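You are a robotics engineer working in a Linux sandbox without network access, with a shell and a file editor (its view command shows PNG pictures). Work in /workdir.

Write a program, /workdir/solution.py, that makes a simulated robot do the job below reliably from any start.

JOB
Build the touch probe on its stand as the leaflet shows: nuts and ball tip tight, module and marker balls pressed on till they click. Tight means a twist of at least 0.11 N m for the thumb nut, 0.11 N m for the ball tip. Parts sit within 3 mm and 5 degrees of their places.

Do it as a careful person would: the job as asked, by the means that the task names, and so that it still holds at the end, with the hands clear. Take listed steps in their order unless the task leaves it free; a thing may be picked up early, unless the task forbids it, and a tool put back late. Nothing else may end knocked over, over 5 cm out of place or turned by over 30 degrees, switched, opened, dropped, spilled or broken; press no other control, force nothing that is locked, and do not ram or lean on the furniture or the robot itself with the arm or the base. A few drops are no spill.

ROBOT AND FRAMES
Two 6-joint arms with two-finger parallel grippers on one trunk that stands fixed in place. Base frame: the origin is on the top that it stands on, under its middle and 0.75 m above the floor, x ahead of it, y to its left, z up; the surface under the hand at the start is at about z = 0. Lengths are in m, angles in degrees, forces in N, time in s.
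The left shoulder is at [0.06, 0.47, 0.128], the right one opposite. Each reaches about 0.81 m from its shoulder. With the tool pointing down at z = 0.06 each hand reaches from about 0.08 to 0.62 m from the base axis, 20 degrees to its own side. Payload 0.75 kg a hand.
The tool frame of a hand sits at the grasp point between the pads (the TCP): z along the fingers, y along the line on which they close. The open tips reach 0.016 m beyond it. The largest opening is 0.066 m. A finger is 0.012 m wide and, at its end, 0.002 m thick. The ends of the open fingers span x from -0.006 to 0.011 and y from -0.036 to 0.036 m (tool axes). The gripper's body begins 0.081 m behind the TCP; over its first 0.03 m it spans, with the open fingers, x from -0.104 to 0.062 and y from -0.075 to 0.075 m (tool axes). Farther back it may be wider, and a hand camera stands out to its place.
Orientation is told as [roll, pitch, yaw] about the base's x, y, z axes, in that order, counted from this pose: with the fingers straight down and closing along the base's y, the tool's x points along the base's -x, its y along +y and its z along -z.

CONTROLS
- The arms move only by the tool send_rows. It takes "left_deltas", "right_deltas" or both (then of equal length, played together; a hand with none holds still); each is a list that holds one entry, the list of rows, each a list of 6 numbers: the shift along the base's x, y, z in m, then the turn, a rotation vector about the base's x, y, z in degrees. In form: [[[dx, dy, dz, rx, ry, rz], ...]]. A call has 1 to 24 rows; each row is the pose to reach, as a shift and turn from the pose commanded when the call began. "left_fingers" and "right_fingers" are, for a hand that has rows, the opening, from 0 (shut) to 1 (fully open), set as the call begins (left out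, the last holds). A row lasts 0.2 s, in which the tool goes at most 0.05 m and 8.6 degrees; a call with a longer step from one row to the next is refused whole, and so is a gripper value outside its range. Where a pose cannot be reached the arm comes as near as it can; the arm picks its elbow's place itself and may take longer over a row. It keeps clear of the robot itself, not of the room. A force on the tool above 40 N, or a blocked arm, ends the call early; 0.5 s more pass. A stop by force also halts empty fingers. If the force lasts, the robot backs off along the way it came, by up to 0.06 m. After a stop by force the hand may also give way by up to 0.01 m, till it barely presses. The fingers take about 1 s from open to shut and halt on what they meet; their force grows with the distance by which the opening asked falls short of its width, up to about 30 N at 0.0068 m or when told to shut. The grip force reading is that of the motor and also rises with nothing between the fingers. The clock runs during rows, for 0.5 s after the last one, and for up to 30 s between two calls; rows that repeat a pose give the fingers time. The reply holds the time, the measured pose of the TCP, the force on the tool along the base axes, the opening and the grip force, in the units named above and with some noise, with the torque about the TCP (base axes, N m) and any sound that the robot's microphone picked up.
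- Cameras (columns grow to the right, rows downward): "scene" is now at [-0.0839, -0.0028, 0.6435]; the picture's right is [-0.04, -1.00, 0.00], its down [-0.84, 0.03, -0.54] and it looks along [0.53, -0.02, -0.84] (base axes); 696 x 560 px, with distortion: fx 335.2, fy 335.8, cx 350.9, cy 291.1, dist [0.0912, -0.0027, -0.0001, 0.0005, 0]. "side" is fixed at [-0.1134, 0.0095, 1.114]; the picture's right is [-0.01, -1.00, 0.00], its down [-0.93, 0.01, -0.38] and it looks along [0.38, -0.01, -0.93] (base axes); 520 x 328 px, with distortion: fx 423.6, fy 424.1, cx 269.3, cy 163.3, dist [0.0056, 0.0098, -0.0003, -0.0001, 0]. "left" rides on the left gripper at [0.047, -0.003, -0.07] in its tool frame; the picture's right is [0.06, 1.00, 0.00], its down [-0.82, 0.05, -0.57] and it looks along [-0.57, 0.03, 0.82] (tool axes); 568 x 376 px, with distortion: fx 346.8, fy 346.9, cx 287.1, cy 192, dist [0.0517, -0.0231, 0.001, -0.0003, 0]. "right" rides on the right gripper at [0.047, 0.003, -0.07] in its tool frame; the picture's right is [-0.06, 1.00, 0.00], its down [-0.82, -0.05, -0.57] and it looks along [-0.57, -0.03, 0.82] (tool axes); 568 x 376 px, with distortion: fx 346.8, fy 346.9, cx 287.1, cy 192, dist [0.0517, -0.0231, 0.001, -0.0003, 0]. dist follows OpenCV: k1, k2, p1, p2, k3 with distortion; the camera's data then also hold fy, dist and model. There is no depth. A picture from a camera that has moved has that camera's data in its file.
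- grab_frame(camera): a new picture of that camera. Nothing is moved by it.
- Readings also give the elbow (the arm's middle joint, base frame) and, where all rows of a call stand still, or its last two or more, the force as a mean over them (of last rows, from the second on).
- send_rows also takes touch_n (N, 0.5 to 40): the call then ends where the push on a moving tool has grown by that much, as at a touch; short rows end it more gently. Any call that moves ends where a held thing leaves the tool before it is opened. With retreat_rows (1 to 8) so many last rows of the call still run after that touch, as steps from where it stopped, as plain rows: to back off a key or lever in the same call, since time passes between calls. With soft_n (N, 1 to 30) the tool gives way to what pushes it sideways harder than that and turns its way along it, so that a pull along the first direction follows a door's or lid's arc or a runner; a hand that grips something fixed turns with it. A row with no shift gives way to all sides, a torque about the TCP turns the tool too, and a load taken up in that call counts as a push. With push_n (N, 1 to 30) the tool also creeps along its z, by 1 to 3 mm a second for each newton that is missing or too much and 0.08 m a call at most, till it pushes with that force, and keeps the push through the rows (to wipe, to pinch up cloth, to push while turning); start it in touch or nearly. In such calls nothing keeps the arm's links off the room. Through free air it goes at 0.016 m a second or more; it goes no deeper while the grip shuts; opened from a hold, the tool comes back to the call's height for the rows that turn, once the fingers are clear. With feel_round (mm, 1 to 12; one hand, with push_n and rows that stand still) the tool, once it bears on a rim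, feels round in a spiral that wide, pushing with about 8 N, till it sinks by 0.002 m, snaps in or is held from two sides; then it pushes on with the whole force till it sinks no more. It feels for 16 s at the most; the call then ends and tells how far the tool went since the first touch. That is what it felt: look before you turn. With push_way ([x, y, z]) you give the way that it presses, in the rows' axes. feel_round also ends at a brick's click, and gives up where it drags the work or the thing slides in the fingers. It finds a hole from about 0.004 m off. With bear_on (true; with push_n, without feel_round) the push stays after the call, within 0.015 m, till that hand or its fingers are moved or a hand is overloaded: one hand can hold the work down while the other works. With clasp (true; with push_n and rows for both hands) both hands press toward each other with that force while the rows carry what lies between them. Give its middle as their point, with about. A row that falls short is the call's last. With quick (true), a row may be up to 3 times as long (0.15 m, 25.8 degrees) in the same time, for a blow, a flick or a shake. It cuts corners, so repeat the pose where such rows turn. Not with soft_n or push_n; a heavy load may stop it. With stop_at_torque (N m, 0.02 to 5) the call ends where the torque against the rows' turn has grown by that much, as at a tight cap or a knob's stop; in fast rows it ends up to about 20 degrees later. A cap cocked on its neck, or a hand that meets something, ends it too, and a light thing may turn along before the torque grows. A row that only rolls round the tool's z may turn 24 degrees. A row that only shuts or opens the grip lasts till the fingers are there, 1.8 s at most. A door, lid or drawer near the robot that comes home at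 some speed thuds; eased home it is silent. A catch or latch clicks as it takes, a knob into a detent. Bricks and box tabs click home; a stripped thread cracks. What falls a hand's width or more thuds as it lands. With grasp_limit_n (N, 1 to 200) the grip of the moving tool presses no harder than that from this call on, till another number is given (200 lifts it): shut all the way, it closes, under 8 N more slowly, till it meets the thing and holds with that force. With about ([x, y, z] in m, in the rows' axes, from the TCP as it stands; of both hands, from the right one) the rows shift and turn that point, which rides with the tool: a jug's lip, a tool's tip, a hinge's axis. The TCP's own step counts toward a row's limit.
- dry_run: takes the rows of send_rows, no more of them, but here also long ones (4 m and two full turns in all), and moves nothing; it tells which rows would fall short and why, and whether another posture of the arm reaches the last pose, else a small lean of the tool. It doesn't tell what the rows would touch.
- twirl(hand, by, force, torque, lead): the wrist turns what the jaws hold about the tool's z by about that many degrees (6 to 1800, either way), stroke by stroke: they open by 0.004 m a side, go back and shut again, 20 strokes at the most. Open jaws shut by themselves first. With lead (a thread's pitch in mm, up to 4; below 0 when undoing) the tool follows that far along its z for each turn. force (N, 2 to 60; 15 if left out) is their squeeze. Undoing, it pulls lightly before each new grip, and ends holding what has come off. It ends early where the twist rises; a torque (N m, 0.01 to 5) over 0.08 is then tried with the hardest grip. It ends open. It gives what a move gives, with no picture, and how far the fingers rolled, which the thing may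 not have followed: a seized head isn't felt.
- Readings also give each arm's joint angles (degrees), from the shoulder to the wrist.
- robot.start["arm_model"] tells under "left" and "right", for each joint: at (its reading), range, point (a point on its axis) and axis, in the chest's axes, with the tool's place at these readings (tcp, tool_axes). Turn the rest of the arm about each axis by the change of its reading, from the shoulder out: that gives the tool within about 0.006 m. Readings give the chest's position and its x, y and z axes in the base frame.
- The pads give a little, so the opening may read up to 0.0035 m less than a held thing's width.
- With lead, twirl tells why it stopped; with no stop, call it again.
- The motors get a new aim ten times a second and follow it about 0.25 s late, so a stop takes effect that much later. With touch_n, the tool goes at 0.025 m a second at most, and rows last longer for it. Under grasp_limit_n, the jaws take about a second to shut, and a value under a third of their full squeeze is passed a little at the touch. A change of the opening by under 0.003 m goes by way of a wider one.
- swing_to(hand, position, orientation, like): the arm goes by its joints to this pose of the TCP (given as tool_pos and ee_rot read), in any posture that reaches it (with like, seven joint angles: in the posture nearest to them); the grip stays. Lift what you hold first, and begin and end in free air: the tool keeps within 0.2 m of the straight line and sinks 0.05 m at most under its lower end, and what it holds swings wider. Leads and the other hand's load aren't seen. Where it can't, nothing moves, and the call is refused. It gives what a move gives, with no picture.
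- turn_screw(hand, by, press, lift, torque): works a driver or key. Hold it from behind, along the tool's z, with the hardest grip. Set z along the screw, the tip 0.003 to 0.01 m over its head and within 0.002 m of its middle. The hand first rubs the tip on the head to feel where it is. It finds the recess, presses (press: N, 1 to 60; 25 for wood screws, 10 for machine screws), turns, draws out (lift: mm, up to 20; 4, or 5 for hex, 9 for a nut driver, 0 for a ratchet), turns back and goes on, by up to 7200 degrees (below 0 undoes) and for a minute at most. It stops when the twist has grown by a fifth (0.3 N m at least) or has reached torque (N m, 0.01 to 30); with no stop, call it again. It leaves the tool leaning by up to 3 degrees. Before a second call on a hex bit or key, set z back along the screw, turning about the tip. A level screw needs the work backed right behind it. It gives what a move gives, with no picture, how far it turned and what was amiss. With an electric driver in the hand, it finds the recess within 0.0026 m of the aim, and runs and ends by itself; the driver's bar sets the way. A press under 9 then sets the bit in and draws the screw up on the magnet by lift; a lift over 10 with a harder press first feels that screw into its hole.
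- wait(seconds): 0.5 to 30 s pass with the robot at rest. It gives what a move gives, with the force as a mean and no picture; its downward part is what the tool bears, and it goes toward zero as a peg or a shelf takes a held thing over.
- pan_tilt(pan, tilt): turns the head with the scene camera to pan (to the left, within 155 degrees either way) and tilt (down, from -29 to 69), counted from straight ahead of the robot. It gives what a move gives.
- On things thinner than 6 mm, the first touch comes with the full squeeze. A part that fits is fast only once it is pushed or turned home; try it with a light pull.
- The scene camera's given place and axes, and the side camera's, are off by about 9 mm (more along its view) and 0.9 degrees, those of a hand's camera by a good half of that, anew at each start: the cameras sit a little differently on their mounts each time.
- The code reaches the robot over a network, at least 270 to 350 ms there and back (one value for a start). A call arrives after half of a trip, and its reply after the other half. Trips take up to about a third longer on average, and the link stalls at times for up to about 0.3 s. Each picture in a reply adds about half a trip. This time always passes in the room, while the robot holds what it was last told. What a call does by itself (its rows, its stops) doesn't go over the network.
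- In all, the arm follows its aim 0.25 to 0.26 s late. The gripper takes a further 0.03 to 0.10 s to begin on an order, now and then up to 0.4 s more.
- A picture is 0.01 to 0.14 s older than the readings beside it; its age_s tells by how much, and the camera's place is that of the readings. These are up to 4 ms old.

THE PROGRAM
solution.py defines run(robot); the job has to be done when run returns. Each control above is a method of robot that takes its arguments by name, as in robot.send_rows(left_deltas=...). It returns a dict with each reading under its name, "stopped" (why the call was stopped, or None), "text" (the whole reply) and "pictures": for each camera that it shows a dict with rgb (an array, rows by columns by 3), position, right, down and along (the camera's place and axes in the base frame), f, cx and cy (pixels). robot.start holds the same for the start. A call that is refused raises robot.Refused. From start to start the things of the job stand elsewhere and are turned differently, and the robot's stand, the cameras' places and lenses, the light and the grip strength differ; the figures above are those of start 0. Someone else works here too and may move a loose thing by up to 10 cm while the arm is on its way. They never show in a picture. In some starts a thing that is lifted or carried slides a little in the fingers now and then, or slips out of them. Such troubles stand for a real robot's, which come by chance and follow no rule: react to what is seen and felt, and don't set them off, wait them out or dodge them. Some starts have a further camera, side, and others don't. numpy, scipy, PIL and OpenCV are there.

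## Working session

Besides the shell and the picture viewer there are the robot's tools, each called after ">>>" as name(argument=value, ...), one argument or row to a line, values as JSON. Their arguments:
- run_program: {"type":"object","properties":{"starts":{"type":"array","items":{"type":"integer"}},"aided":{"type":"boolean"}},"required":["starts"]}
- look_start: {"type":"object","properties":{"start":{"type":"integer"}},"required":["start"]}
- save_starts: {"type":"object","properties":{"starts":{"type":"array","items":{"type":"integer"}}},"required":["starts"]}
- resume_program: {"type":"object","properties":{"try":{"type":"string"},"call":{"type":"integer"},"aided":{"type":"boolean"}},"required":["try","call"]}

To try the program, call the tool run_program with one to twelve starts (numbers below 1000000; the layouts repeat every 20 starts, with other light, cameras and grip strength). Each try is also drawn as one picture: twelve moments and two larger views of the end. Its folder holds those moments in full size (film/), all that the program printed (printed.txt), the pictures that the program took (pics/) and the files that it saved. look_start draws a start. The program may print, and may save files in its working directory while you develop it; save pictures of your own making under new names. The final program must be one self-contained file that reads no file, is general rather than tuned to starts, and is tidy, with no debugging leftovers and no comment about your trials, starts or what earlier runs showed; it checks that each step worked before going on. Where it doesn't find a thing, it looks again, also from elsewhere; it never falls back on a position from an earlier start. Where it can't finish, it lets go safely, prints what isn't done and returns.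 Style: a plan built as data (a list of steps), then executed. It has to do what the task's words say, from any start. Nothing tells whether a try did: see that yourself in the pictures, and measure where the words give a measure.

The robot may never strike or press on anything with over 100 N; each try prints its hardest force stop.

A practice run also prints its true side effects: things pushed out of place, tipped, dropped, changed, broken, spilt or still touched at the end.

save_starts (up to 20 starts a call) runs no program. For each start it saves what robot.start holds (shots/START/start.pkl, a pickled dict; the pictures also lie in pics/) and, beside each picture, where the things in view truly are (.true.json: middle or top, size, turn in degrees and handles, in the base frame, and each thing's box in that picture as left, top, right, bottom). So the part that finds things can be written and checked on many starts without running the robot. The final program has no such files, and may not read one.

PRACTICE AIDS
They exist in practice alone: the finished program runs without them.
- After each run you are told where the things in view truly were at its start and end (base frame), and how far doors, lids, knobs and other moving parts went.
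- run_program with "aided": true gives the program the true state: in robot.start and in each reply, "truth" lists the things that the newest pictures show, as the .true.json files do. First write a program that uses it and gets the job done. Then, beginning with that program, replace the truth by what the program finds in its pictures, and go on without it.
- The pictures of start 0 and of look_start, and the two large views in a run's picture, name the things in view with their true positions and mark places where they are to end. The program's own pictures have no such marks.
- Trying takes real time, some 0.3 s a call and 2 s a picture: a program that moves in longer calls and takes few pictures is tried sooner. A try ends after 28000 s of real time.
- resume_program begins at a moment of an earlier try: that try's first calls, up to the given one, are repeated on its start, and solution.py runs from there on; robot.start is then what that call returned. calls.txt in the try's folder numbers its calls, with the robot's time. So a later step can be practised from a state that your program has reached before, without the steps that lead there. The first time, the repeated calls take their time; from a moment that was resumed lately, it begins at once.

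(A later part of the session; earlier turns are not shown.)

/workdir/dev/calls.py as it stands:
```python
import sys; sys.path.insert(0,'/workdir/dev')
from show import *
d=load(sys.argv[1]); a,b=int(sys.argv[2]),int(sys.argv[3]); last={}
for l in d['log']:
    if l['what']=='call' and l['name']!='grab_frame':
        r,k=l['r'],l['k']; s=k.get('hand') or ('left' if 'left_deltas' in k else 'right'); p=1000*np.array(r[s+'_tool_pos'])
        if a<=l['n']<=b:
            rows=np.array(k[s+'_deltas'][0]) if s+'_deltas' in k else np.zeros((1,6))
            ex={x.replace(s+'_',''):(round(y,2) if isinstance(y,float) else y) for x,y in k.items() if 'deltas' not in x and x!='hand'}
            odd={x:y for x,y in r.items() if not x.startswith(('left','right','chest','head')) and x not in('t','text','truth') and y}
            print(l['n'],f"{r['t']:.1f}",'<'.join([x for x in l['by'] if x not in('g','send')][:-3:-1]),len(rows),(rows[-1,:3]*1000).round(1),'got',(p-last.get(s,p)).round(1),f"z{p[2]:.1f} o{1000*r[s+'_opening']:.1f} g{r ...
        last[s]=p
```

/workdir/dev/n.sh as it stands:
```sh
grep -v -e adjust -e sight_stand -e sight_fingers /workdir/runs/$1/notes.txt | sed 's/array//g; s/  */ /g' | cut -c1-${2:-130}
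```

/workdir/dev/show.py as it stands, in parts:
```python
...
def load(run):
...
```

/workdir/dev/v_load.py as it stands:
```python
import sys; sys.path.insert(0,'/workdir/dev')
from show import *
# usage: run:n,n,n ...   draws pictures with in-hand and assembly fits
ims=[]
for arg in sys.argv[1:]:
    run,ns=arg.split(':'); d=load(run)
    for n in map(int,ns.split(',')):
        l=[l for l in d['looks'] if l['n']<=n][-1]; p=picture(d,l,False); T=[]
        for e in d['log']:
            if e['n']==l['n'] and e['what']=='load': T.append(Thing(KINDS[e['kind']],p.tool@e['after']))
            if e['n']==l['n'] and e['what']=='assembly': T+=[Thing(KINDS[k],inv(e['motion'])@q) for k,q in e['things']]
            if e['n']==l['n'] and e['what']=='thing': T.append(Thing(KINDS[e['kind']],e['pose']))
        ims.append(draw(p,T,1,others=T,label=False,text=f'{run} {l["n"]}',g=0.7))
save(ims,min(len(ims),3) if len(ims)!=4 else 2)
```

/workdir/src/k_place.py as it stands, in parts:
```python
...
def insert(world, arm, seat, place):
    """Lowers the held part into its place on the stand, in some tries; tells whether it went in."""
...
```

```bash
cd /workdir && bash dev/n.sh 024_start40 150 | grep -v -e plan_grasp -e sight_assembly
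```

```text
36 ==== step 0 build_in amplifier module
105 survey 19
105 ==== step 0 build_in amplifier module
109 judge module [243.79 436.44 16.77] tilt 1 score 0.69 views 2 true (([245., 436., 20.]), 0, -174.0)
116 pick_up True opening 18.8 grip-plan [-0.23 0. 0.14 0.05 -0.01 -0.09]
119 sight_load 0.78 [ 0.19 -0. -0.79 -0.05 0.22 -0.07]
122 sink to 3.2 at 3.3 miss [0.41 0.66] askew [ 0.1 0. -0.2] F [0.6 0.7 8.4]
122 sink to 0.3 at 3.3 miss [0.41 0.66] askew [ 0.1 0. -0.2] F [0.6 0.7 8.4]
126 click_home True
126 insert True
129 seated -0.1 0.81 [ 0. -0.1 -0.1 0.2 -0. 0.2] true (([280., 0., 42.]), 1, 90.0)
129 ==== step 1 build_in sensor ring
133 judge ring [358.46 392.56 13.68] tilt 0 score 0.85 views 2 true (([361., 393., 14.]), 0, 42.0)
140 pick_up True opening 28.0 grip-plan [-0.17 0. -0.85 -0.19 0.09 -0.32]
143 sight_load 0.77 [ 0.75 -0.84 -0.07 0.23 -0.27 0.06]
148 sink to 42.0 at 38.9 miss [-0.03 -0.51] askew [-0. 0.1 -0.1] F [ 0.3 -0.8 1. ]
154 sink to -3.0 at -0.1 miss [-0.06 -0.6 ] askew [-0. 0.1 -0.2] F [-1.1 3.4 8.8]
154 insert True
157 seated 0.2 0.76 [-0.2 -0.3 0.2 0.1 -0.3 0.2] true (([280., -1., 42.]), 0, 30.0)
157 ==== step 2 build_in load cell
162 judge cell [ 230.05 -384.52 16.72] tilt 0 score 0.60 views 2 true (([ 232., -383., 15.]), 0, -109.0)
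170 pick_up True opening 18.4 grip-plan [-0.89 0. 0.32 0.15 -0.11 0.21]
173 sight_load 0.85 [ 0.64 -0.09 0.35 -0.02 -0.03 0.01]
176 sink to 1.2 at 4.9 miss [-0.01 -1.09] askew [-0.3 0.1 -0.1] F [0.2 0.1 8.1]
178 sink to 1.2 at 4.3 miss [-0. 0.21] askew [-0.3 0.1 0. ] F [-2. -3.5 5.6]
180 sink to 1.2 at 4.4 miss [-0.01 -1.51] askew [-0.4 0.2 -0.1] F [ 0.2 1.8 10.6]
182 sight_load 0.77 [ -1.91 0.1 -0.51 0.01 -11.69 0. ]
182 insert False
186 sight_load 0.76 [-0.45 -0.12 0.77 0.01 0.12 0.01]
190 sink to -2.0 at 0.7 miss [0.63 0.11] askew [-0.1 -0.1 0.2] F [-0.2 -0.6 5.9]
192 set_down [ 130. 34.5 0. 0. -105. ]
192 ==== step 2 build_in load cell
197 judge cell [128.68 33.61 5.53] tilt 0 score 0.51 views 2 true (([129., 36., 7.]), 0, 146.0)
204 pick_up True opening 18.5 grip-plan [-0.59 0. -0.21 0.14 -0.14 -0.04]
207 sight_load 0.5 [ 1.28 0.14 0.1 -0.04 10.44 0.02]
210 sink to 1.2 at 0.9 miss [ 0.07 -0.35] askew [-0.2 -0.2 -0.1] F [-0.9 2.3 5.1]
211 sink to -3.0 at 0.6 miss [-0.52 0.73] askew [ 0. -0. -0.1] F [0.1 1.6 7.6]
211 insert True
214 seated -0.1 0.44 [ 0.1 0. -0.1 -0. -0. 0. ] true (([298., 29., 50.]), 0, 163.0)
214 ==== step 3 build_in load cell
219 judge cell [ 303.57 -154.43 7.99] tilt 0 score 0.64 views 2 true (([ 304., -153., 7.]), 0, -30.0)
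228 pick_up False opening 34.1 
228 ==== step 3 build_in load cell
232 judge cell [ 294.15 -144.36 18.38] tilt 91 score 0.12 views 2 true (([ 391., -116., 7.]), 0, -30.0)
240 look_around (([ 303.67, -154.8 , 8.46]), 19)
240 ==== step 3 build_in load cell
245 judge cell [ 389.73 -117.75 9.14] tilt 0 score 0.64 views 2 true (([ 391., -116., 7.]), 0, -30.0)
253 pick_up True opening 18.1 grip-plan [-0.65 0. -0.97 -0.08 -0.19 -0.12]
256 sight_load 0.75 [ 0.11 -0.16 0.49 -0.06 -0.12 0.01]
259 sink to 1.2 at 1.0 miss [-0.34 -0.06] askew [-0.3 -0. 0.1] F [-0.1 -1. 5.9]
259 sink to -3.0 at 1.0 miss [-0.34 -0.06] askew [-0.3 -0. 0.1] F [-0.1 -1. 5.9]
259 insert True
262 seated 2.3 0.69 [ 0.2 -0. 2.3 -0. 0.2 0. ] true (([247., 1., 50.]), 0, 0.0)
262 ==== step 4 build_in load cell
266 judge cell [156.81 -51.87 8.07] tilt 0 score 0.62 views 2 true (([157., -50., 7.]), 0, 175.0)
273 pick_up True opening 18.4 grip-plan [-0.71 0. -0.1 0.04 -0.11 0.17]
276 sight_load 0.75 [ 0.61 -0.08 -0.68 0.04 0.48 0. ]
279 sink to 1.2 at 1.4 miss [0.08 0.02] askew [-0.2 0.1 0.2] F [-0.8 -0.8 6.6]
279 sink to -3.0 at 1.4 miss [0.08 0.02] askew [-0.2 0.1 0.2] F [-0.8 -0.8 6.6]
279 insert True
282 seated 2.0 0.81 [ 0.2 -0.2 2. 0.2 -0. -0. ] true (([297., -29., 50.]), 0, 160.0)
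282 ==== step 5 build_in tool plate
287 judge plate [383.9 215.44 54.43] tilt 0 score 0.59 views 2 true (([385., 216., 54.]), 0, 26.0)
294 pick_up True opening 10.4 grip-plan [ 0.42 0. -0.55 -0.12 -0.04 0.06]
297 sight_load 0.51 [ 0.08 0.22 -0.32 -0.11 -0.19 -0.08]
301 sink to 21.0 at 18.0 miss [ 1.23 -0.28] askew [-0.2 -0. 0.1] F [ 0.8 -0.4 -1.1]
305 sink to -3.0 at 0.3 miss [0.81 0.83] askew [0.2 0.1 0.1] F [ 0.1 -2.1 9.8]
305 insert True
308 seated 0.1 0.49 [-0.1 -0.4 0.1 -0.2 -0.2 -0.3] true (([280., -1., 103.]), 0, 30.0)
308 ==== step 6 build_in spring bush
314 judge bush [ 429.86 -165.48 7.34] tilt 0 score 0.89 views 2 true (([ 432., -162., 5.]), 0, -141.0)
322 pick_up True opening 14.2 grip-plan [ 0.24 0. -0.55 0.06 -0.12 0.01]
325 sight_load 0.78 [-0.32 -0.04 0.66 -0.01 -0.66 -0.01]
328 sink to 14.0 at 14.0 miss [0.73 0.15] askew [ 0.1 -0. 0. ] F [-1.4 0. 2.1]
331 sink to -3.0 at 2.2 miss [ 0.36 -0.4 ] askew [-0.2 0.1 -0.1] F [-1.3 0.7 6.6]
331 insert True
334 seated 2.5 0.76 [-0. 0.3 2.5 -0.1 -0. -0. ] true (([316., 0., 69.]), 0, -96.0)
334 ==== step 7 build_in spring bush
338 judge bush [ 151.98 -200.49 5.45] tilt 0 score 0.88 views 2 true (([ 153., -199., 5.]), 0, -177.0)
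346 pick_up True opening 14.3 grip-plan [ 0.46 0. -0.38 0.04 0.08 0.23]
349 sight_load 0.7 [ 0.05 -0.05 0.75 0.02 -0.75 -0. ]
353 sink to 14.0 at 11.9 miss [0.14 0.28] askew [-0.2 0.2 0. ] F [0.2 1.6 2.5]
357 sink to -3.0 at -0.6 miss [ 0.39 -0.51] askew [-0.5 0.2 -0.1] F [0.9 3.2 6.7]
357 insert True
360 seated 0.6 0.82 [ 0.1 0. 0.6 0. 0. -0. ] true (([262., 31., 69.]), 0, 63.0)
360 ==== step 8 build_in spring bush
364 judge bush [ 228.31 -342.49 13.57] tilt 0 score 0.87 views 2 true (([ 230., -341., 13.]), 0, 76.0)
371 pick_up True opening 14.6 grip-plan [-0.37 0. -0.22 -0.15 -0.17 0.03]
374 sight_load 0.69 [ 0.13 -0.03 0.64 0.04 -0.34 0. ]
378 sink to 14.0 at 13.4 miss [-0.18 -0.52] askew [-0.3 0.2 0.1] F [ 0.9 -0.2 3. ]
383 sink to -3.0 at -1.5 miss [-0.31 -0.14] askew [-0.3 0.2 0.1] F [-0.6 -2.5 10. ]
383 insert True
386 seated -0.6 0.62 [-0. -0.1 -0.6 -0.1 0.1 -0. ] true (([262., -32., 69.]), 0, 107.0)
386 ==== step 9 build_in thumb nut
390 judge nut [ 261.39 -127.21 8.53] tilt 0 score 0.81 views 2 true (([ 262., -125., 8.]), 0, 28.0)
398 pick_up True opening 18.8 grip-plan [-0.23 0. 0.14 0.1 -0.03 0.22]
401 sight_load 0.7 [-0.08 0.05 0.44 0.14 -0.37 0. ]
404 sink to 7.0 at 7.2 miss [ 0.17 -0.13] askew [-0.1 0. 0. ] F [ 0.9 2. 10. ]
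404 sink to 3.5 at 7.2 miss [ 0.17 -0.13] askew [-0.1 0. 0. ] F [ 0.9 2. 10. ]
404 insert True
407 seated 7.5 0.67 [ 0.1 0.1 7.5 0.1 0.1 -0. ] true (([316., 0., 88.]), 0, 163.0)
486 screw (np.False_, 'left')
487 seated 1.8 0.62 [ 0. -0. 1.8 0.1 -0. -0. ] true (([316., 0., 83.]), 0, 89.0)
487 ==== step 10 build_in thumb nut
493 judge nut [ 433.99 -227.88 17.17] tilt 0 score 0.81 views 2 true (([ 436., -225., 16.]), 0, 170.0)
502 pick_up True opening 18.1 grip-plan [ 0.63 0. -1.68 -0.01 -0.04 0.24]
506 sight_load 0.6 [-0.07 -0.03 0.56 0. 0.1 0. ]
508 sink to 7.0 at 8.2 miss [0.45 0.08] askew [-0. -0. 0.1] F [-1.9 -1.7 6.4]
508 sink to 3.5 at 8.2 miss [0.45 0.08] askew [-0. -0. 0.1] F [-1.9 -1.7 6.4]
508 insert True
511 seated 8.7 0.8 [-0.1 0.1 8.7 0. -0.1 -0. ] true (([262., 31., 88.]), 0, -25.0)
589 screw (np.False_, 'left')
590 seated 0.8 0.64 [-0.1 0. 0.8 0. -0.1 -0. ] true (([262., 31., 83.]), 0, -176.0)
590 ==== step 11 build_in thumb nut
596 judge nut [ 439.69 -108.74 9.44] tilt 0 score 0.81 views 2 true (([ 441., -107., 8.]), 0, 146.0)
603 pick_up True opening 18.4 grip-plan [ 0.71 0. -0.21 -0.26 -0.08 0.22]
606 sight_load 0.64 [-0.85 -0.02 0.25 -0.06 0.08 -0.1 ]
608 sink to 7.0 at 8.3 miss [-0.4 -0.77] askew [-0. -0. 0.1] F [-1.1 -2.5 9.3]
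608 sink to 3.5 at 8.3 miss [-0.4 -0.77] askew [-0. -0. 0.1] F [-1.1 -2.5 9.3]
608 insert True
611 seated 9.5 0.82 [ 0.1 0.1 9.5 -0.1 0.1 -0. ] true (([262., -31., 88.]), 0, 158.0)
688 screw (np.False_, 'right')
689 seated 1.3 0.66 [-0.1 -0. 1.3 -0. 0.1 -0. ] true (([262., -31., 83.]), 0, 14.0)
689 ==== step 12 tighten thumb nut
724 screw (np.False_, 'left')
725 seated 0.1 0.68 [ 0.1 -0. 0.1 0.2 -0.1 -0. ] true (([316., 2., 81.]), 0, 123.0)
725 ==== step 12 tighten thumb nut
734 screw (np.False_, 'left')
735 seated -0.4 0.67 [ 0. -0.1 -0.4 0.1 -0. 0. ] true (([317., 6., 81.]), 0, 124.0)
735 ==== step 13 tighten thumb nut
781 screw (np.False_, 'left')
782 seated -0.3 0.59 [-0.1 -0.1 -0.3 -0. -0.1 -0. ] true (([261., 34., 82.]), 0, -159.0)
782 ==== step 13 tighten thumb nut
827 screw (np.False_, 'left')
828 seated -0.5 0.61 [-0.1 -0.1 -0.5 0.1 -0.1 -0. ] true (([261., 34., 82.]), 0, -159.0)
828 ==== step 14 tighten thumb nut
874 screw (np.False_, 'right')
875 seated 1.0 0.65 [-0.1 -0.1 1. 0. -0.1 -0. ] true (([264., -28., 82.]), 0, 161.0)
875 ==== step 14 tighten thumb nut
920 screw (np.False_, 'right')
921 seated 0.9 0.65 [-0. -0.2 0.9 0. -0. -0. ] true (([264., -28., 82.]), 0, 161.0)
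921 ==== step 15 build_in probe stem
925 judge stem [ 408.06 -448.46 39.53] tilt 0 score 0.83 views 2 true (([ 411., -445., 36.]), 0, 119.0)
932 pick_up True opening 20.2 grip-plan [ 0. 0. -0.95 0.18 0.17 0.2 ]
935 sight_load 0.51 [ 0.01 -0.14 0.77 -0. -0.14 -0. ]
940 sink to 57.0 at 54.6 miss [-0.2 0.74] askew [-0.1 0.2 0. ] F [ 0.1 -0.7 1.9]
944 sink to -3.0 at 4.8 miss [0.13 1.8 ] askew [-0.1 0.2 -0.1] F [-1.3 -4.8 11.7]
944 insert True
947 seated 0.6 0.51 [-0.1 -0.3 0.6 -0.3 0.4 0. ] true (([282., 4., 104.]), 1, 122.0)
947 ==== step 16 build_in marker star
952 judge star [186.03 208.18 17.79] tilt 1 score 0.59 views 2 true (([191., 218., 15.]), 0, 157.0)
960 pick_up True opening 12.0 grip-plan [-0.42 0. -0.82 0.1 -0.07 0.04]
963 sight_load 0.45 [-0.05 -0.13 -2.14 0.19 -4.95 -0.23]
965 sink to 2.7 at 5.8 miss [-1.29 -1.38] askew [-0.1 0. -0.2] F [ 1. -1.3 9.1]
967 sink to 2.7 at 3.4 miss [-1.08 -1.7 ] askew [-0.2 -0.2 -0.1] F [ 1.1 -0.5 12.9]
967 sink to -3.0 at 3.4 miss [-1.08 -1.7 ] askew [-0.2 -0.2 -0.1] F [ 1.1 -0.5 12.9]
967 insert True
970 seated -0.2 0.36 [ 0. 0. -0.2 -0. -0. 0.2] true (([288., 15., 138.]), 1, 151.0)
970 ==== step 17 build_in ball tip
975 judge tip [ 259.5 -456.96 31.52] tilt 1 score 0.52 views 2 true (([ 261., -456., 32.]), 0, 66.0)
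982 pick_up True opening 20.4 grip-plan [-0.55 0. -0.53 0.15 0.13 0. ]
985 sight_load 0.71 [ 0.04 -0.11 -0.03 -0.23 -0.14 -0.15]
988 sink to 8.8 at 6.1 miss [-1.02 0.07] askew [-0.2 0.1 0.1] F [1.4 2.9 2. ]
989 sink to 5.3 at 5.2 miss [-1.28 -0.15] askew [-0.3 -0. 0.2] F [2.3 2.2 9.1]
989 insert True
992 seated 2.9 0.36 [-0. 0.1 2.9 0.1 0. 0. ] true (([283., 5., 167.]), 1, -4.0)
```

```bash
cd /workdir && cat > dev/twist.py <<'EOF'
import sys; sys.path.insert(0,'/workdir/dev')
from show import *
for run in sys.argv[1:]:
    d=load(run); line=''; on=False
    for l in d['log']:
        if l['what']=='note' and '====' in l['text']:
            if line and on: print(line)
            line=f"{run[-2:]} {l['n']} "; on='tighten' in l['text'] or 'tip' in l['text']
        if l['what']=='call' and l['name']=='send_rows' and l['by'][-2] in('screw','stroke','tighten'):
            r,k=l['r'],l['k']; s='left' if 'left_deltas' in k else 'right'
            if k.get(s+'_fingers',0)*66<21: line+=f"{-r[s+'_moment'][2]*100:.0f}/g{r[s+'_gripper_force']:.0f}/o{1000*r[s+'_opening']:.1f}{'!'+r['stopped'][:40] if r['stopped'] else ''}{r.get('heard') or ''} "
    if on: print(line)
EOF
python dev/twist.py 024_start40 024_start46 024_start49; python dev/calls.py 024_start40 715 735 M
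```

```text
40 689 -1/g17/o19.0 -0/g15/o18.5 -4/g17/o19.1 -0/g17/o18.8 -5/g15/o18.4 -2/g17/o19.1 -3/g17/o19.0 -2/g15/o18.4 -4/g17/o18.9 -1/g16/o18.5 -10/g16/o19.0 -16/g16/o18.8 -5/g9/o16.6 
40 725 -0/g0/o16.4!stopped in row 5 (left hand): the held t 
40 735 -6/g14/o18.4 -8/g15/o19.0 -7/g15/o18.5 -7/g17/o18.8 -2/g15/o18.6 -6/g16/o18.4 -13/g16/o18.7 3/g15/o18.7 2/g16/o18.7 -10/g16/o18.5 -4/g17/o18.6 -9/g16/o18.7 -13/g16/o18.6 -8/g16/o18.5 -1/g15/o18.6 -10/g16/o18.7 -8/g17/o18.8 -10/g16/o18.9 
40 782 -9/g16/o18.6 -7/g16/o18.4 -13/g17/o18.6 1/g17/o18.6 -11/g16/o18.6 -8/g17/o18.6 -7/g17/o18.5 -6/g16/o18.5 -4/g16/o18.7 -11/g17/o18.7 -0/g17/o18.6 -12/g16/o18.4 -10/g17/o18.8 -9/g16/o18.5 -8/g17/o18.8 -7/g16/o18.3 -12/g17/o18.5 -9/g17/o18.7 
40 828 3/g16/o18.2 -3/g17/o18.9 3/g18/o19.0 -17/g16/o19.1 -7/g16/o19.3 -6/g16/o19.2 -13/g15/o19.2 -8/g15/o19.0 -16/g16/o19.0 -12/g15/o19.0 -10/g16/o19.3 -16/g15/o19.0 -9/g16/o19.4 -15/g16/o19.0 -14/g15/o19.3 -10/g16/o19.2 -9/g16/o19.1 -4/g17/o19.3 
40 875 -4/g16/o19.2 -3/g16/o18.9 -3/g16/o19.1 -17/g16/o19.0 -6/g17/o19.1 -9/g16/o19.1 -6/g16/o19.1 -10/g16/o19.2 -12/g16/o19.0 -9/g17/o19.2 -12/g17/o19.2 -15/g18/o19.2 -7/g16/o19.4 -16/g18/o18.9 -8/g16/o19.3 -5/g16/o19.2 -14/g14/o18.9 -16/g18/o18.9 
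40 970 
46 626 -4/g16/o18.6 -2/g18/o19.0 -0/g21/o18.9 -1/g14/o18.3 -5/g20/o19.0 -5/g15/o18.6 -4/g20/o18.8 -0/g20/o19.0 -4/g14/o18.5 -0/g20/o18.8 -6/g15/o18.3 -10/g18/o18.9 -39/g18/o18.7 
46 661 -6/g18/o19.1 -6/g15/o18.3 -13/g18/o18.5 -9/g18/o18.3 -10/g15/o18.1 -15/g16/o18.6 -4/g16/o19.0 -13/g29/o15.4 
46 686 -0/g2/o17.6!stopped in row 5 (right hand): the held  
46 696 -3/g16/o18.4 -2/g17/o18.9 -5/g20/o19.1 -6/g17/o18.5 -2/g17/o19.0 -5/g15/o18.5 -15/g15/o18.6 -15/g15/o18.6 -14/g18/o19.1 -13/g16/o18.5 -4/g15/o18.6 -3/g16/o18.8 2/g15/o18.3 1/g16/o18.4 2/g16/o19.0 5/g15/o18.3 -2/g16/o18.5 -15/g15/o18.4 
46 743 -9/g13/o18.2 -3/g14/o17.7 -8/g14/o18.6 -8/g15/o18.6 -9/g15/o18.7 4/g10/o17.6 -16/g17/o19.2 -17/g19/o19.2 -16/g18/o19.0 -14/g16/o19.2 -17/g19/o18.7 -14/g17/o18.9 -14/g19/o18.5 -8/g16/o18.4 -9/g18/o18.5 -8/g16/o18.4 -6/g15/o18.1 -13/g18/o18.5 
46 847 
49 666 -2/g16/o18.7 -9/g19/o19.2 -3/g15/o18.6 -2/g16/o18.8 -5/g18/o19.0 -1/g15/o18.3 -1/g18/o19.2 -4/g17/o18.5 -2/g15/o18.9 -1/g16/o18.4 -10/g18/o18.7 -6/g18/o19.2 -12/g18/o19.2 -4/g6/o16.9 -0/g3/o19.1!stopped in row 5 (right hand): the held  
49 705 -59/g18/o18.9 
49 715 -4/g15/o18.7 -1/g19/o19.1 -7/g14/o18.6 -9/g19/o19.0 -9/g16/o18.2 -12/g17/o18.5 -15/g16/o18.5 -14/g13/o17.7 -5/g16/o18.4 -1/g17/o18.5 1/g15/o18.9 2/g16/o18.7 -2/g15/o18.6 -16/g15/o18.1 -14/g16/o18.6 1/g18/o18.2 2/g15/o18.5 -0/g15/o18.9 
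49 762 -0/g15/o18.7 -15/g13/o18.0 3/g9/o18.7!stopped in row 5 (right hand): the held  
49 776 -2/g14/o18.4 -6/g15/o18.7 -3/g19/o19.0 -11/g16/o19.2 -11/g18/o18.4 -8/g16/o18.8 -5/g18/o19.0 -6/g18/o19.3 -7/g17/o19.1 -7/g17/o19.3 -7/g18/o19.2 -10/g17/o19.1 -3/g18/o19.3 -5/g17/o19.3 -15/g16/o18.8 -12/g18/o18.5 -12/g16/o18.4 -5/g18/o19.0 
49 823 -12/g15/o18.5 -16/g14/o17.9 -4/g7/o17.4 -8/g16/o18.8 -7/g16/o18.7 -5/g18/o19.0 -12/g16/o18.7 -10/g16/o18.6 -11/g16/o18.9 -3/g18/o19.4 -3/g18/o19.0 -11/g17/o19.1 -7/g18/o18.9 -7/g17/o19.5 -9/g17/o18.9 -6/g18/o19.2 -11/g18/o19.2 -11/g17/o19.0 
49 976 
49 996 
49 1011 
49 1035 
715 1540.4 screw<tighten 5 [0. 0. 0.] got [0.4 0.8 0. ] z94.1 o18.5 g16 F [-3.5, 6.6, -0.1] M [-0.11, -0.09, 0.01] {'fingers': 0.24} 
716 1542.5 screw<tighten 5 [0.  0.  0.1] got [ 0.  -0.4  0.5] z94.6 o29.3 g0 F [-0.6, 1.2, -0.7] M [0.03, -0.06, -0.03] {'fingers': 0.44} 
718 1545.8 screw<tighten 5 [0. 0. 0.] got [ 0.   0.5 -0.3] z94.3 o19.0 g16 F [1.2, -3.7, 6.8] M [0.12, 0.13, 0.1] {'fingers': 0.24} 
719 1548.0 screw<tighten 5 [-0.1 -0.3  0. ] got [-0.5 -0.7  1.9] z96.2 o28.7 g0 F [-0.9, 4.0, -0.3] M [0.0, -0.02, -0.01] {'fingers': 0.44} 
720 1550.0 screw<tighten 5 [0. 0. 0.] got [1.6 0.1 0.1] z96.3 o18.8 g16 F [0.5, 0.4, -0.1] M [0.1, -0.01, 0.16] {'fingers': 0.24} 
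721 1551.8 screw<tighten 5 [ 0.1 -0.1 -0.4] got [ 0.3 -0.5 -0.4] z95.9 o28.7 g0 F [1.2, -2.6, 0.8] M [0.1, 0.05, 0.0] {'fingers': 0.44} 
722 1554.0 screw<tighten 5 [0. 0. 0.] got [ 4.7 -0.4 -0.7] z95.2 o16.6 g9 F [2.0, -1.3, -1.4] M [-0.13, -0.15, 0.05] {'fingers': 0.24} 
723 1555.4 set_fingers<let_go 2 [0. 0. 0.] got [-4.2 -0.2 -1. ] z94.2 o29.1 g0 F [2.0, -1.5, 0.8] M [-0.11, -0.11, -0.01] {'fingers': 0.44} 
724 1557.6 move<back_off 7 [ 1.6 -1.  33.2] got [ 0.4  0.2 34.5] z128.7 o29.1 g0 F [-3.4, 7.0, -1.9] M [-0.15, -0.04, 0.05]  
726 1561.7 move<fly 10 [-2.1  3.2  8.5] got [-2.4  0.8 -2.9] z125.8 o29.1 g0 F [4.7, -8.7, 1.9] M [0.17, 0.06, 0.02] {'fingers': 0.44} 
727 1564.5 land<land 10 [ -1.5  -0.7 -29.1] got [ -0.8   1.7 -17.5] z108.3 o29.1 g0 F [2.0, -3.2, 1.3] M [0.1, 0.06, -0.01]  
729 1568.4 land<land 10 [ 0.6 -0.4 -0.7] got [-0.7 -1.2  4.6] z112.9 o29.1 g0 F [0.9, 0.4, 1.8] M [0.18, 0.04, 0.03]  
730 1571.2 land<land 10 [  0.8   0.6 -15.3] got [  2.2   0.6 -14.9] z98.0 o29.1 g0 F [0.3, -1.3, 2.3] M [0.14, 0.02, 0.03]  
731 1572.7 relax<screw 3 [ 2.  -0.2  9.5] got [ 0.2  0.7 -0.6] z97.4 o29.1 g0 F [0.2, -1.4, 0.4] M [0.11, 0.07, 0.01]  
732 1575.7 screw<tighten 5 [0. 0. 0.] got [11.6  2.7  2.2] z99.6 o16.4 g0 F [-2.3, 4.4, -1.0] M [0.05, 0.06, 0.0] {'fingers': 0.24} {'stopped': 'stopped in row 5 (left hand): the held thing left the tool; the commanded pose is now the measured one', 'stopped in row 5 (left hand)': 'the held thing left the tool; the commanded pose is now the measured one'}
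733 1577.1 set_fingers<let_go 2 [0. 0. 0.] got [-1.  -1.5  0. ] z99.6 o29.2 g0 F [-0.4, 0.9, -0.6] M [0.11, 0.11, -0.01] {'fingers': 0.44} 
734 1579.3 move<back_off 7 [-1.5 -1.5 33.9] got [-0.5 -3.4 36.1] z135.7 o29.2 g0 F [-3.1, 7.4, -1.7] M [-0.1, -0.12, 0.0]  
```

```bash
cd /workdir && bash dev/n.sh 024_start43 150 | sed -n '/step 5/,$p' | grep -v -e sight_assembly | head -90
```

```text
228 ==== step 5 build_in tool plate
228 plan_grasp plate cost 5.2 left open 24 lean 20
233 judge plate [331.74 235.74 53.55] tilt 0 score 0.60 views 2 true (([339., 232., 54.]), 0, -114.0)
233 plan_grasp plate cost 5.2 left open 24 lean 20
241 pick_up True opening 4.9 grip-plan [ 0.42 0. 0.58 -0.11 -0.01 -0.13]
243 insert False
251 look_around (([322.59, -47.13, 181.42]), 18)
251 ==== step 5 build_in tool plate
320 survey 18
320 ==== step 5 build_in tool plate
389 survey 19
389 ==== step 5 build_in tool plate
389 plan_grasp plate cost inf
393 judge plate [583.82 169.63 33.41] tilt 115 score 0.30 views 2 true (([394., 34., 65.]), 37, -122.0)
401 look_around (([576.42, 179.02, 16.84]), 18)
401 ==== step 5 build_in tool plate
470 survey 18
470 ==== step 5 build_in tool plate
539 survey 18
539 ==== step 5 build_in tool plate
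608 survey 19
```

```bash
cd /workdir && python dev/calls.py 024_start43 233 244; python dev/v_load.py 024_start43:231,233,236,246
```

```text
234 516.3 move<fly 6 [ -9.6 -78.  -78.8] got [ -5.1 -76.4 -72.7] z144.9 o44.0 g0 F [0.0, 0.3, 2.4] {'fingers': 0.67} 
235 519.1 land<land 10 [  0.1   0.2 -15. ] got [ -1.6  -1.7 -16.1] z128.8 o44.0 g0 F [0.3, 0.3, 3.2]  
237 522.5 land<land 10 [ -0.4 -12.5 -28.4] got [ -1.  -13.1 -29.2] z99.6 o23.7 g0 F [-0.1, 1.4, 2.4] {'fingers': 0.36} 
238 525.3 land<land 10 [  0.6   0.5 -14.6] got [  0.9   2.3 -16.3] z83.3 o23.7 g0 F [-1.5, 0.1, 0.4]  
239 528.1 land<land 10 [ 0.1 -0.9  0.9] got [-0.2 -2.6  3.6] z86.9 o23.7 g0 F [0.9, -0.3, 2.1]  
240 529.5 set_fingers<pick_up 2 [0. 0. 0.] got [-0.2  0.4 -0.9] z86.0 o10.8 g32 F [0.5, 0.5, 3.0] {'fingers': 0.0} 
241 531.7 move<back_off 7 [ 1.6 -0.9 46.7] got [-2.4  1.3 32.6] z118.6 o4.9 g32 F [0.8, -0.1, -6.0]  
242 534.5 move<fly 10 [ -15.6 -289.5   65.9] got [   3.7 -284.8   69.7] z188.3 o6.5 g32 F [-1.2, 9.3, -3.9]  
243 536.8 land<land 10 [ -1.    0.1 -14.4] got [-14.7  -6.3  -1.9] z186.4 o0.2 g25 F [-2.0, 4.5, -2.1]  {'stopped': 'stopped in row 8 (left hand): the held thing left the tool; the commanded pose is now the measured one', 'stopped in row 8 (left hand)': 'the held thing left the tool; the commanded pose is now the measured one'}
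244 539.4 move<fly 9 [-121.4   23.2    9.4] got [-118.2   24.    15.4] z201.8 o65.8 g0 F [1.0, -4.7, 2.0] {'fingers': 1.0} 
```

View /workdir/tmp/a.png

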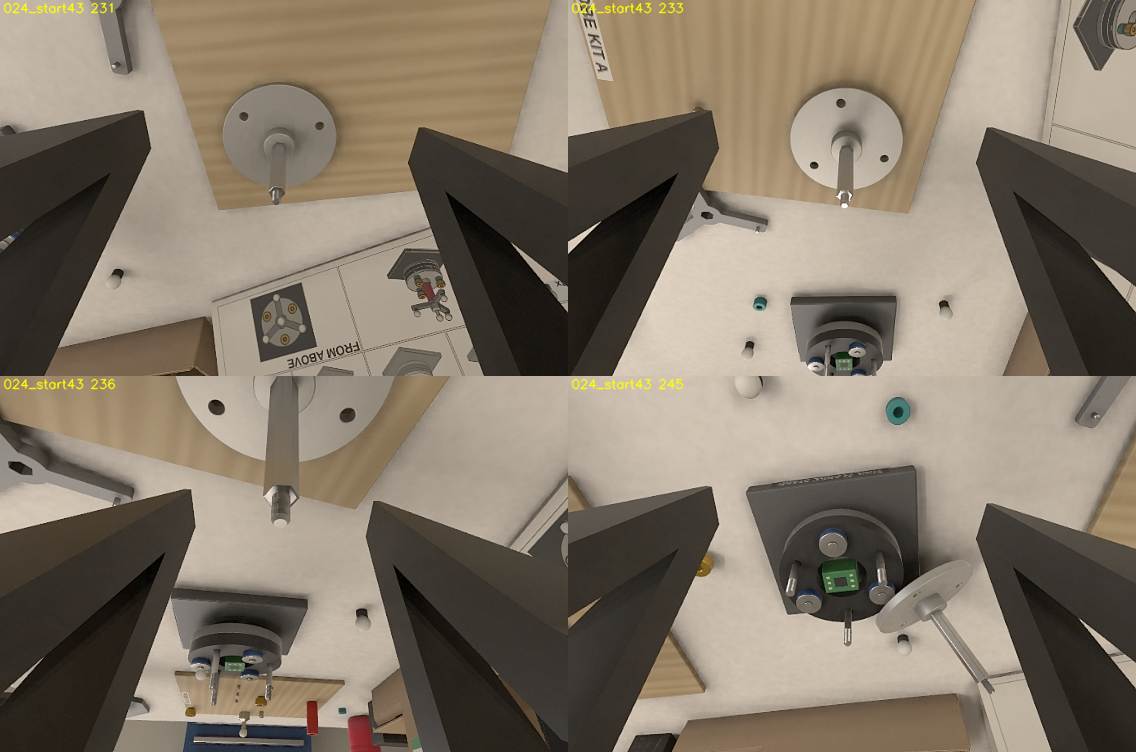

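```bash
cd /workdir && bash dev/n.sh 024_start54 150 | sed -n '/step 2/,$p' | grep -v -e plan_grasp | head -100
```

```text
220 ==== step 2 build_in load cell
224 judge cell [ 404.74 -156.75 8.22] tilt 0 score 0.65 views 2 true (([ 406., -157., 7.]), 0, 59.0)
231 pick_up True opening 18.3 grip-plan [ 0.27 0. -0.69 0.05 -0.13 -0.08]
233 insert False
241 look_around (([347.66, -17.68, 94.56]), 19)
241 ==== step 2 build_in load cell
245 judge cell [ 456.9 -457.36 13.64] tilt 0 score 0.60 views 2 true (([ 459., -457., 15.]), 0, 178.0)
253 pick_up True opening 18.6 grip-plan [ 0.84 0. -1.32 -0.13 0.35 0.01]
257 sight_load 0.51 [-0.12 -0.05 0.85 0.01 0.41 -0.01]
257 sight_assembly 0.6 [ 0.07 -0.19 -0.32 -0.02] stand [328.9 -50. 0.3 0. 0.4]
259 sink to 1.2 at 12.3 miss [-0.97 -3.15] askew [-1.4 0.7 -0.1] F [ 0.6 2.6 16.8]
260 sink to 1.2 at 12.3 miss [-0.15 -2.36] askew [-1.2 0.7 -0. ] F [ 0. 1. 16.2]
261 sink to 1.2 at 12.4 miss [-1.29 -1.26] askew [-1.2 0.7 0.1] F [-1.2 -2.5 14.4]
263 sight_load 0.62 [ 0.48 0.06 -0.88 -0.06 0.14 0.01]
263 sight_assembly 0.61 [-0.03 -0.17 0.11 0.01] stand [328.9 -50.2 0.4 0. 0.4]
265 sink to 1.2 at 13.1 miss [-0.25 -1.61] askew [-1. 0.6 -0. ] F [-3.8 -3.9 15.6]
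266 sink to 1.2 at 12.8 miss [-0.22 -2. ] askew [-1.2 0.7 -0.1] F [-0.4 1.5 17.1]
267 sink to 1.2 at 12.6 miss [-1.33 -2.2 ] askew [-1.3 0.8 0.2] F [ 1.2 2.7 16.9]
269 sight_load 0.58 [ 0.13 -0.02 -0.35 -0.07 0.34 0. ]
269 sight_assembly 0.57 [-0.07 0.41 0.11 -0.02] stand [328.8 -49.8 0.5 0. 0.4]
271 sink to 1.2 at 12.8 miss [-0.68 -1.27] askew [-1.2 0.8 -0.1] F [ 0.5 2.1 17.6]
272 sink to 1.2 at 12.4 miss [ 0.27 -0.61] askew [-1.1 0.6 -0.2] F [-0.6 0.8 16.5]
273 sink to 1.2 at 12.6 miss [-0.54 0.43] askew [-1. 0.6 0.1] F [ 0. -1.2 15.4]
273 insert False
277 sight_load 0.74 [ 1.74 -0.06 -2.3 -0.07 7.24 0.03]
280 sink to -2.0 at 1.8 miss [-0.34 1.05] askew [ 0.1 0. -0.1] F [-1.8 -2.9 8.7]
282 set_down [ 170. -89. 0. 0. -150.]
282 ==== step 2 build_in load cell
286 judge cell [170.97 -89.39 8.05] tilt 0 score 0.61 views 2 true (([172., -89., 7.]), 0, 29.0)
293 pick_up True opening 18.7 grip-plan [-0.65 0. -2.28 -0.07 -0.13 0.09]
296 sight_load 0.76 [-0.07 -0.05 -0.51 0.05 -0.09 0. ]
296 sight_assembly 0.58 [ 0.07 -0.25 -0.12 -0.02] stand [328.9 -50. 0.4 0. 0.3]
298 sink to 1.2 at 14.0 miss [-1.47 -4.01] askew [-1.4 0.7 -0.2] F [ 0. 1.7 16. ]
299 sink to 1.2 at 13.9 miss [-1.65 -2.34] askew [-1.5 0.7 -0.3] F [-2.5 -4.8 14.5]
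300 sink to 1.2 at 14.0 miss [-1.72 -1.78] askew [-1.4 0.8 0.1] F [ 1. 2.3 15.1]
302 sight_load 0.58 [ 1.17 -0.1 -0.81 0.06 9.08 -0.02]
302 sight_assembly 0.58 [-0.06 -0.01 0.07 0.01] stand [328.8 -50. 0.5 0. 0.3]
304 sink to 1.2 at 13.6 miss [-1.38 -2.07] askew [-1.2 0.7 -0. ] F [-0.8 -1.3 14.3]
305 sink to 1.2 at 13.9 miss [-1.02 -2.48] askew [-1.4 0.8 -0.1] F [-0.1 0.5 17.3]
306 sink to 1.2 at 13.8 miss [-1.33 -1.62] askew [-1.3 0.9 -0.2] F [-1.7 0.5 13.6]
308 sight_load 0.61 [ 0.88 -0.02 -1.01 0.07 7.46 -0.07]
308 sight_assembly 0.62 [-0.16 -0.2 -0.21 0. ] stand [328.6 -50.2 0.3 0. 0.3]
308 insert False
312 sight_load 0.7 [ 0.12 0.03 -0.01 -0.02 0.32 0.02]
316 sink to -2.0 at 1.5 miss [ 0.74 -1.07] askew [-0.1 -0.3 0.1] F [-1.2 -0.8 9.4]
318 set_down [190. -64. 0. 0. -75.]
318 ==== step 2 build_in load cell
322 judge cell [190.53 -62.86 7.99] tilt 0 score 0.62 views 2 true (([192., -63., 7.]), 0, -46.0)
329 pick_up True opening 18.6 grip-plan [-0.71 0. -1.19 0.08 -0.22 -0.15]
332 sight_load 0.77 [ 0.15 -0.07 -0.45 0.03 -0.12 0.01]
332 sight_assembly 0.6 [0.07 0.11 0.18 0. ] stand [328.7 -50.1 0.5 0. 0.4]
334 sink to 1.2 at 13.8 miss [-0.46 -3.11] askew [-1.2 0.7 0.2] F [ 0.2 1.1 18.6]
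335 sink to 1.2 at 13.4 miss [-0.16 -2.6 ] askew [-1.2 0.7 -0. ] F [-2.8 -3.2 16.2]
336 sink to 1.2 at 13.4 miss [-1.83 -2.19] askew [-1.2 0.8 0.3] F [-0.4 -0.8 17.1]
338 sight_load 0.66 [ 1.33 -0.09 -1.4 -0.03 8.86 0.02]
338 sight_assembly 0.57 [-0.05 0.17 0.01 -0. ] stand [328.7 -50. 0.5 0. 0.4]
340 sink to 1.2 at 13.3 miss [-2.13 -2.44] askew [-1.3 0.7 0. ] F [ 0.8 1.2 15.9]
341 sink to 1.2 at 13.6 miss [ 0.12 -2.49] askew [-1.3 0.8 -0.1] F [-0.1 0.2 15.9]
342 sink to 1.2 at 13.7 miss [-1.92 -0.95] askew [-1.3 0.7 0.3] F [ 0.7 1.5 16.8]
344 sight_load 0.61 [ 0.94 0.03 -1.11 -0.02 8.46 0.02]
344 sight_assembly 0.62 [ 0.24 -0.08 -0.19 0.03] stand [328.9 -50. 0.3 0. 0.4]
344 insert False
348 sight_load 0.71 [ 0.21 -0.01 -0.15 -0.12 0.4 0.15]
351 sink to -2.0 at 1.4 miss [0.51 0.24] askew [-0.1 -0.1 -0.2] F [-1.4 0.3 6.3]
353 set_down [170. -87.9 0. 0. -75. ]
353 ==== step 2 build_in load cell
357 judge cell [170.65 -88.15 8.15] tilt 0 score 0.61 views 2 true (([172., -88., 7.]), 0, -118.0)
365 pick_up True opening 18.6 grip-plan [-1. 0. -0.18 -0.06 -0.32 0. ]
368 sight_load 0.75 [-0.31 -0.02 -0.31 0. -0.12 0. ]
368 sight_assembly 0.56 [ 0.04 -0.03 0.14 -0.01] stand [328.9 -50.1 0.4 0. 0.4]
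370 sink to 1.2 at 12.9 miss [-2.3 -3.98] askew [-1.5 0.9 -0.1] F [ 3.2 5. 15.4]
371 sink to 1.2 at 13.0 miss [-2.5 -3.23] askew [-1.3 0.9 0.3] F [ 1.9 3.1 13.3]
372 sink to 1.2 at 13.5 miss [-1.71 -2.14] askew [-1.4 0.8 0.2] F [-0.4 0.1 11.5]
374 sight_load 0.54 [ 1.36 -0.05 -0.56 -0.03 12.04 0.03]
374 sight_assembly 0.58 [-0.05 0.17 0.07 -0.03] stand [328.9 -49.9 0.5 0. 0.3]
376 sink to 1.2 at 13.3 miss [-0.52 -2.05] askew [-1.4 0.7 0.2] F [-1.4 -0.8 14.3]
377 sink to 1.2 at 13.6 miss [-1.23 -1.57] askew [-1.3 0.7 0.1] F [-0.7 -0.8 13.2]
378 sink to 1.2 at 13.7 miss [-0.82 -0.32] askew [-1.3 0.8 0.2] F [-1.3 -0.5 12.6]
380 sight_load 0.65 [ 1.03 -0.03 -1.25 0.03 7.2 -0.03]
380 sight_assembly 0.62 [ 0.06 -0.23 -0.16 0.05] stand [329. -50.1 0.3 0. 0.4]
382 sink to 1.2 at 14.0 miss [-1.76 -3.38] askew [-1.5 0.9 -0.3] F [-0.2 1.3 13.1]
383 sink to 1.2 at 14.2 miss [-0.89 -2.35] askew [-1.5 0.9 -0. ] F [-1.3 -2.5 13.9]
384 sink to 1.2 at 13.8 miss [-2.27 -2.14] askew [-1.6 1.1 -0.1] F [ 0.6 -0.3 12. ]
384 insert False
388 sight_load 0.62 [ 1.19 -0.02 -1.26 0.02 8.21 -0.03]
392 sink to -2.0 at 1.3 miss [-0.07 0.9 ] askew [ 0.2 0.1 -0.2] F [-2. -2.1 7.6]
394 set_down [ 170. -100. 0. 0. -75.]
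394 ==== step 2 build_in load cell
398 judge cell [ 172.01 -100.58 7.64] tilt 0 score 0.60 views 2 true (([ 173., -101., 7.]), 0, 169.0)
405 pick_up True opening 18.6 grip-plan [-1.09 0. -0.15 0.04 0.16 0.08]
406 insert False
414 look_around (([347.55, -20.07, 105.66]), 19)
414 ==== step 2 build_in load cell
418 judge cell [ 307.1 -551.7 9.99] tilt 0 score 0.63 views 2 true (([ 309., -552., 7.]), 0, 78.0)
426 pick_up True opening 18.2 grip-plan [-1.66 0. -0.69 0.1 -0.26 -0.13]
429 sight_load 0.57 [ 2.79 -0.07 -0.7 0.16 19.54 -0.14]
429 sight_assembly 0.58 [-0. 0.17 -0.1 -0. ] stand [329. -50. 0.2 0. 0.4]
431 sink to 1.2 at 13.0 miss [-1.9 -4.88] askew [-1.4 0.8 0. ] F [ 0.3 2.2 15.4]
432 sink to 1.2 at 12.8 miss [-0.01 -5.31] askew [-1.5 0.8 -0.2] F [ 0.2 3.4 16.8]
433 sink to 1.2 at 12.9 miss [ 1.36 -5.11] askew [-1.5 0.8 -0.5] F [ 0.5 2.1 16.7]
```

```bash
cd /workdir && bash dev/n.sh 024_start58 150 | sed -n '/step 11/,$p' | head -50
```

```text
752 ==== step 11 build_in thumb nut
752 plan_grasp nut cost 3.9 right open 34 lean 0
756 judge nut [ 203.06 -446.26 9.79] tilt 0 score 0.78 views 2 true (([ 196., -447., 8.]), 0, -149.0)
756 plan_grasp nut cost 3.8 right open 34 lean 0
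766 pick_up False opening 34.1 
766 ==== step 11 build_in thumb nut
766 plan_grasp nut cost 3.8 right open 34 lean 0
771 judge nut [ 203.84 -445.68 11.4 ] tilt 0 score 0.82 views 2 true (([ 196., -447., 8.]), 0, -149.0)
771 plan_grasp nut cost 3.7 right open 34 lean 0
781 pick_up False opening 34.1 
781 ==== step 11 build_in thumb nut
781 plan_grasp nut cost 3.7 right open 34 lean 0
786 judge nut [ 203.78 -446.08 11.72] tilt 0 score 0.83 views 2 true (([ 196., -447., 8.]), 0, -149.0)
786 plan_grasp nut cost 3.7 right open 34 lean 0
796 pick_up False opening 33.9 
796 ==== step 11 build_in thumb nut
796 plan_grasp nut cost 3.7 right open 34 lean 0
800 judge nut [ 203.73 -446.12 11.76] tilt 0 score 0.83 views 2 true (([ 196., -447., 8.]), 0, -149.0)
800 plan_grasp nut cost 3.7 right open 34 lean 0
810 pick_up False opening 34.3 
810 ==== step 11 build_in thumb nut
810 plan_grasp nut cost 3.7 right open 34 lean 0
815 judge nut [ 203.83 -446.3 12.07] tilt 0 score 0.82 views 2 true (([ 196., -447., 8.]), 0, -149.0)
815 plan_grasp nut cost 3.7 right open 34 lean 0
825 pick_up False opening 34.1 
825 ==== step 11 build_in thumb nut
825 plan_grasp nut cost 3.6 right open 34 lean 0
830 judge nut [ 203.12 -446.79 10.77] tilt 0 score 0.80 views 2 true (([ 196., -447., 8.]), 0, -149.0)
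830 plan_grasp nut cost 3.8 right open 34 lean 0
840 pick_up False opening 34.3 
840 ==== step 11 build_in thumb nut
840 plan_grasp nut cost 3.8 right open 34 lean 0
845 judge nut [ 203.45 -446.39 11.4 ] tilt 0 score 0.79 views 2 true (([ 196., -447., 8.]), 0, -149.0)
845 plan_grasp nut cost 3.7 right open 34 lean 0
855 pick_up False opening 34.1 
```

```bash
cd /workdir && python dev/calls.py 024_start54 229 234; python dev/calls.py 024_start54 403 407; cat > dev/lands.py <<'EOF'
import sys; sys.path.insert(0,'/workdir/dev')
from show import *
d=load(sys.argv[1]); a,b=int(sys.argv[2]),int(sys.argv[3])
for l in d['log']:
    if l['what']=='land' and a<=l['n']<=b: print(l['n'],l['by'],l['k'],l['miss'])
EOF
python dev/lands.py 024_start58 756 797; python dev/calls.py 024_start58 757 766; python dev/v_load.py 024_start54:235,239,257 024_start58:759
```

```text
229 504.7 land<land 10 [  0.    0.3 -14.3] got [  0.3   1.1 -13.3] z24.8 o33.8 g0 F [-0.8, -0.5, 0.6]  
230 506.4 set_fingers<pick_up 2 [0. 0. 0.] got [-0.1 -0.3 -1.2] z23.6 o18.3 g26 F [0.6, 2.1, 6.0] {'fingers': 0.0} 
231 508.6 move<back_off 7 [ 1.7  2.7 48.6] got [-1.1 -1.7 30.7] z54.3 o18.3 g26 F [0.5, 0.6, -3.4]  
232 511.1 move<fly 8 [-62.4 134.9  31.3] got [-60.8 137.4  49.3] z103.6 o18.3 g26 F [-0.4, 0.2, 2.3]  
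233 513.8 land<land 10 [  1.   -0.6 -12. ] got [ 2.8  0.9 -8. ] z95.6 o0.0 g20 F [3.1, 2.4, 0.1]  {'stopped': 'stopped in row 10 (right hand): the held thing left the tool; the commanded pose is now the measured one', 'stopped in row 10 (right hand)': 'the held thing left the tool; the commanded pose is now the measured one'}
234 516.6 move<fly 10 [ 28.3 -84.1 129.2] got [ 29.9 -78.4 121.1] z216.7 o65.5 g0 F [0.7, 1.4, -2.4] {'fingers': 1.0} 
403 911.2 land<land 10 [ -0.3   0.1 -14.5] got [ -0.1  -0.3 -13.7] z25.0 o33.8 g0 F [0.5, 0.9, 1.9]  
404 912.7 set_fingers<pick_up 2 [0. 0. 0.] got [ 0.1 -0.4 -0.7] z24.3 o18.6 g26 F [0.5, -0.8, 6.1] {'fingers': 0.0} 
405 914.9 move<back_off 7 [ 0.8  3.1 46.9] got [ 0.2 -0.7 33.2] z57.5 o18.6 g26 F [1.3, 0.4, -3.2]  
406 917.8 move<fly 9 [173.8  76.5  30.5] got [174.9  78.8  49.2] z106.7 o0.0 g21 F [-3.2, -6.0, -1.5]  {'stopped': 'stopped in row 9 (right hand): the held thing left the tool; the commanded pose is now the measured one', 'stopped in row 9 (right hand)': 'the held thing left the tool; the commanded pose is now the measured one'}
407 920.6 move<fly 10 [ 38.5 -79.6 121.6] got [ 40.4 -74.6 112.1] z218.8 o65.8 g0 F [0.4, 0.9, -2.5] {'fingers': 1.0} 
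758 pick_up 1 [-10.94 -11.58  32.55]
760 pick_up 2 [-11.39 -11.7   56.42]
761 <genexpr> 3 [ -9.9  -12.94  61.93]
762 <genexpr> 4 [-10.36 -13.44  61.83]
763 <genexpr> 5 [-10.64 -12.75  63.02]
764 <genexpr> 6 [-10.72 -12.92  62.73]
773 pick_up 1 [ -9.63 -13.32  59.07]
775 pick_up 2 [ -9.98 -13.46  61.4 ]
776 <genexpr> 3 [-10.15 -13.27  62.78]
777 <genexpr> 4 [-10.47 -12.74  61.68]
778 <genexpr> 5 [-10.73 -13.07  62.57]
779 <genexpr> 6 [-10.91 -13.48  62.17]
788 pick_up 1 [ -9.35 -12.68  60.34]
790 pick_up 2 [-10.23 -13.57  61.93]
791 <genexpr> 3 [ -9.77 -12.95  62.72]
792 <genexpr> 4 [-10.86 -12.74  62.41]
793 <genexpr> 5 [ -9.87 -13.34  61.92]
794 <genexpr> 6 [-10.89 -13.97  61.82]
757 1592.4 move<fly 6 [ 9.4 13.1 -1.8] got [ 0.8  0.9 -2.9] z100.9 o44.0 g0 F [1.8, 1.8, 0.6] {'fingers': 0.67} {'stops so far': 1}
758 1594.4 land<land 10 [ -0.8  -0.8 -18.8] got [ 0.1  1.3 -1.9] z99.0 o44.0 g0 F [0.4, -0.4, 1.3]  {'stops so far': 1}
760 1596.4 land<land 10 [ -8.9  -0.1 -35.4] got [-0.4 -0.2 -1. ] z98.0 o34.0 g0 F [2.1, 1.7, 0.3] {'fingers': 0.52} {'stops so far': 1}
761 1599.1 land<land 10 [ -0.5  -0.3 -14.2] got [ 1.3 -1.2 -9.5] z88.5 o34.0 g0 F [0.2, 0.9, 1.8]  {'stops so far': 1}
762 1601.9 land<land 10 [-0.1 -0.  -0.2] got [-0.5 -0.5 -0.1] z88.4 o34.0 g0 F [0.8, 0.1, 3.3]  {'stops so far': 1}
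763 1604.7 land<land 10 [-0.3 -0.  -0.4] got [-0.2  0.7  1.2] z89.6 o33.9 g0 F [-0.1, 1.4, 2.5]  {'stops so far': 1}
764 1607.5 land<land 10 [-0.3 -0.  -0.3] got [-0.1 -0.2 -0.3] z89.3 o34.1 g0 F [1.4, 1.9, 4.1]  {'stops so far': 1}
765 1608.7 set_fingers<let_go 2 [0. 0. 0.] got [-0.1 -0.1 -0.2] z89.1 o34.1 g0 F [1.6, 1.4, 3.2] {'fingers': 0.52} {'stops so far': 1}
766 1611.9 move<back_off 12 [ -1.1  -4.3 104.4] got [-2.  -5.4 98.8] z187.9 o34.1 g0 F [-0.8, -0.3, -2.3]  {'stops so far': 1}
```

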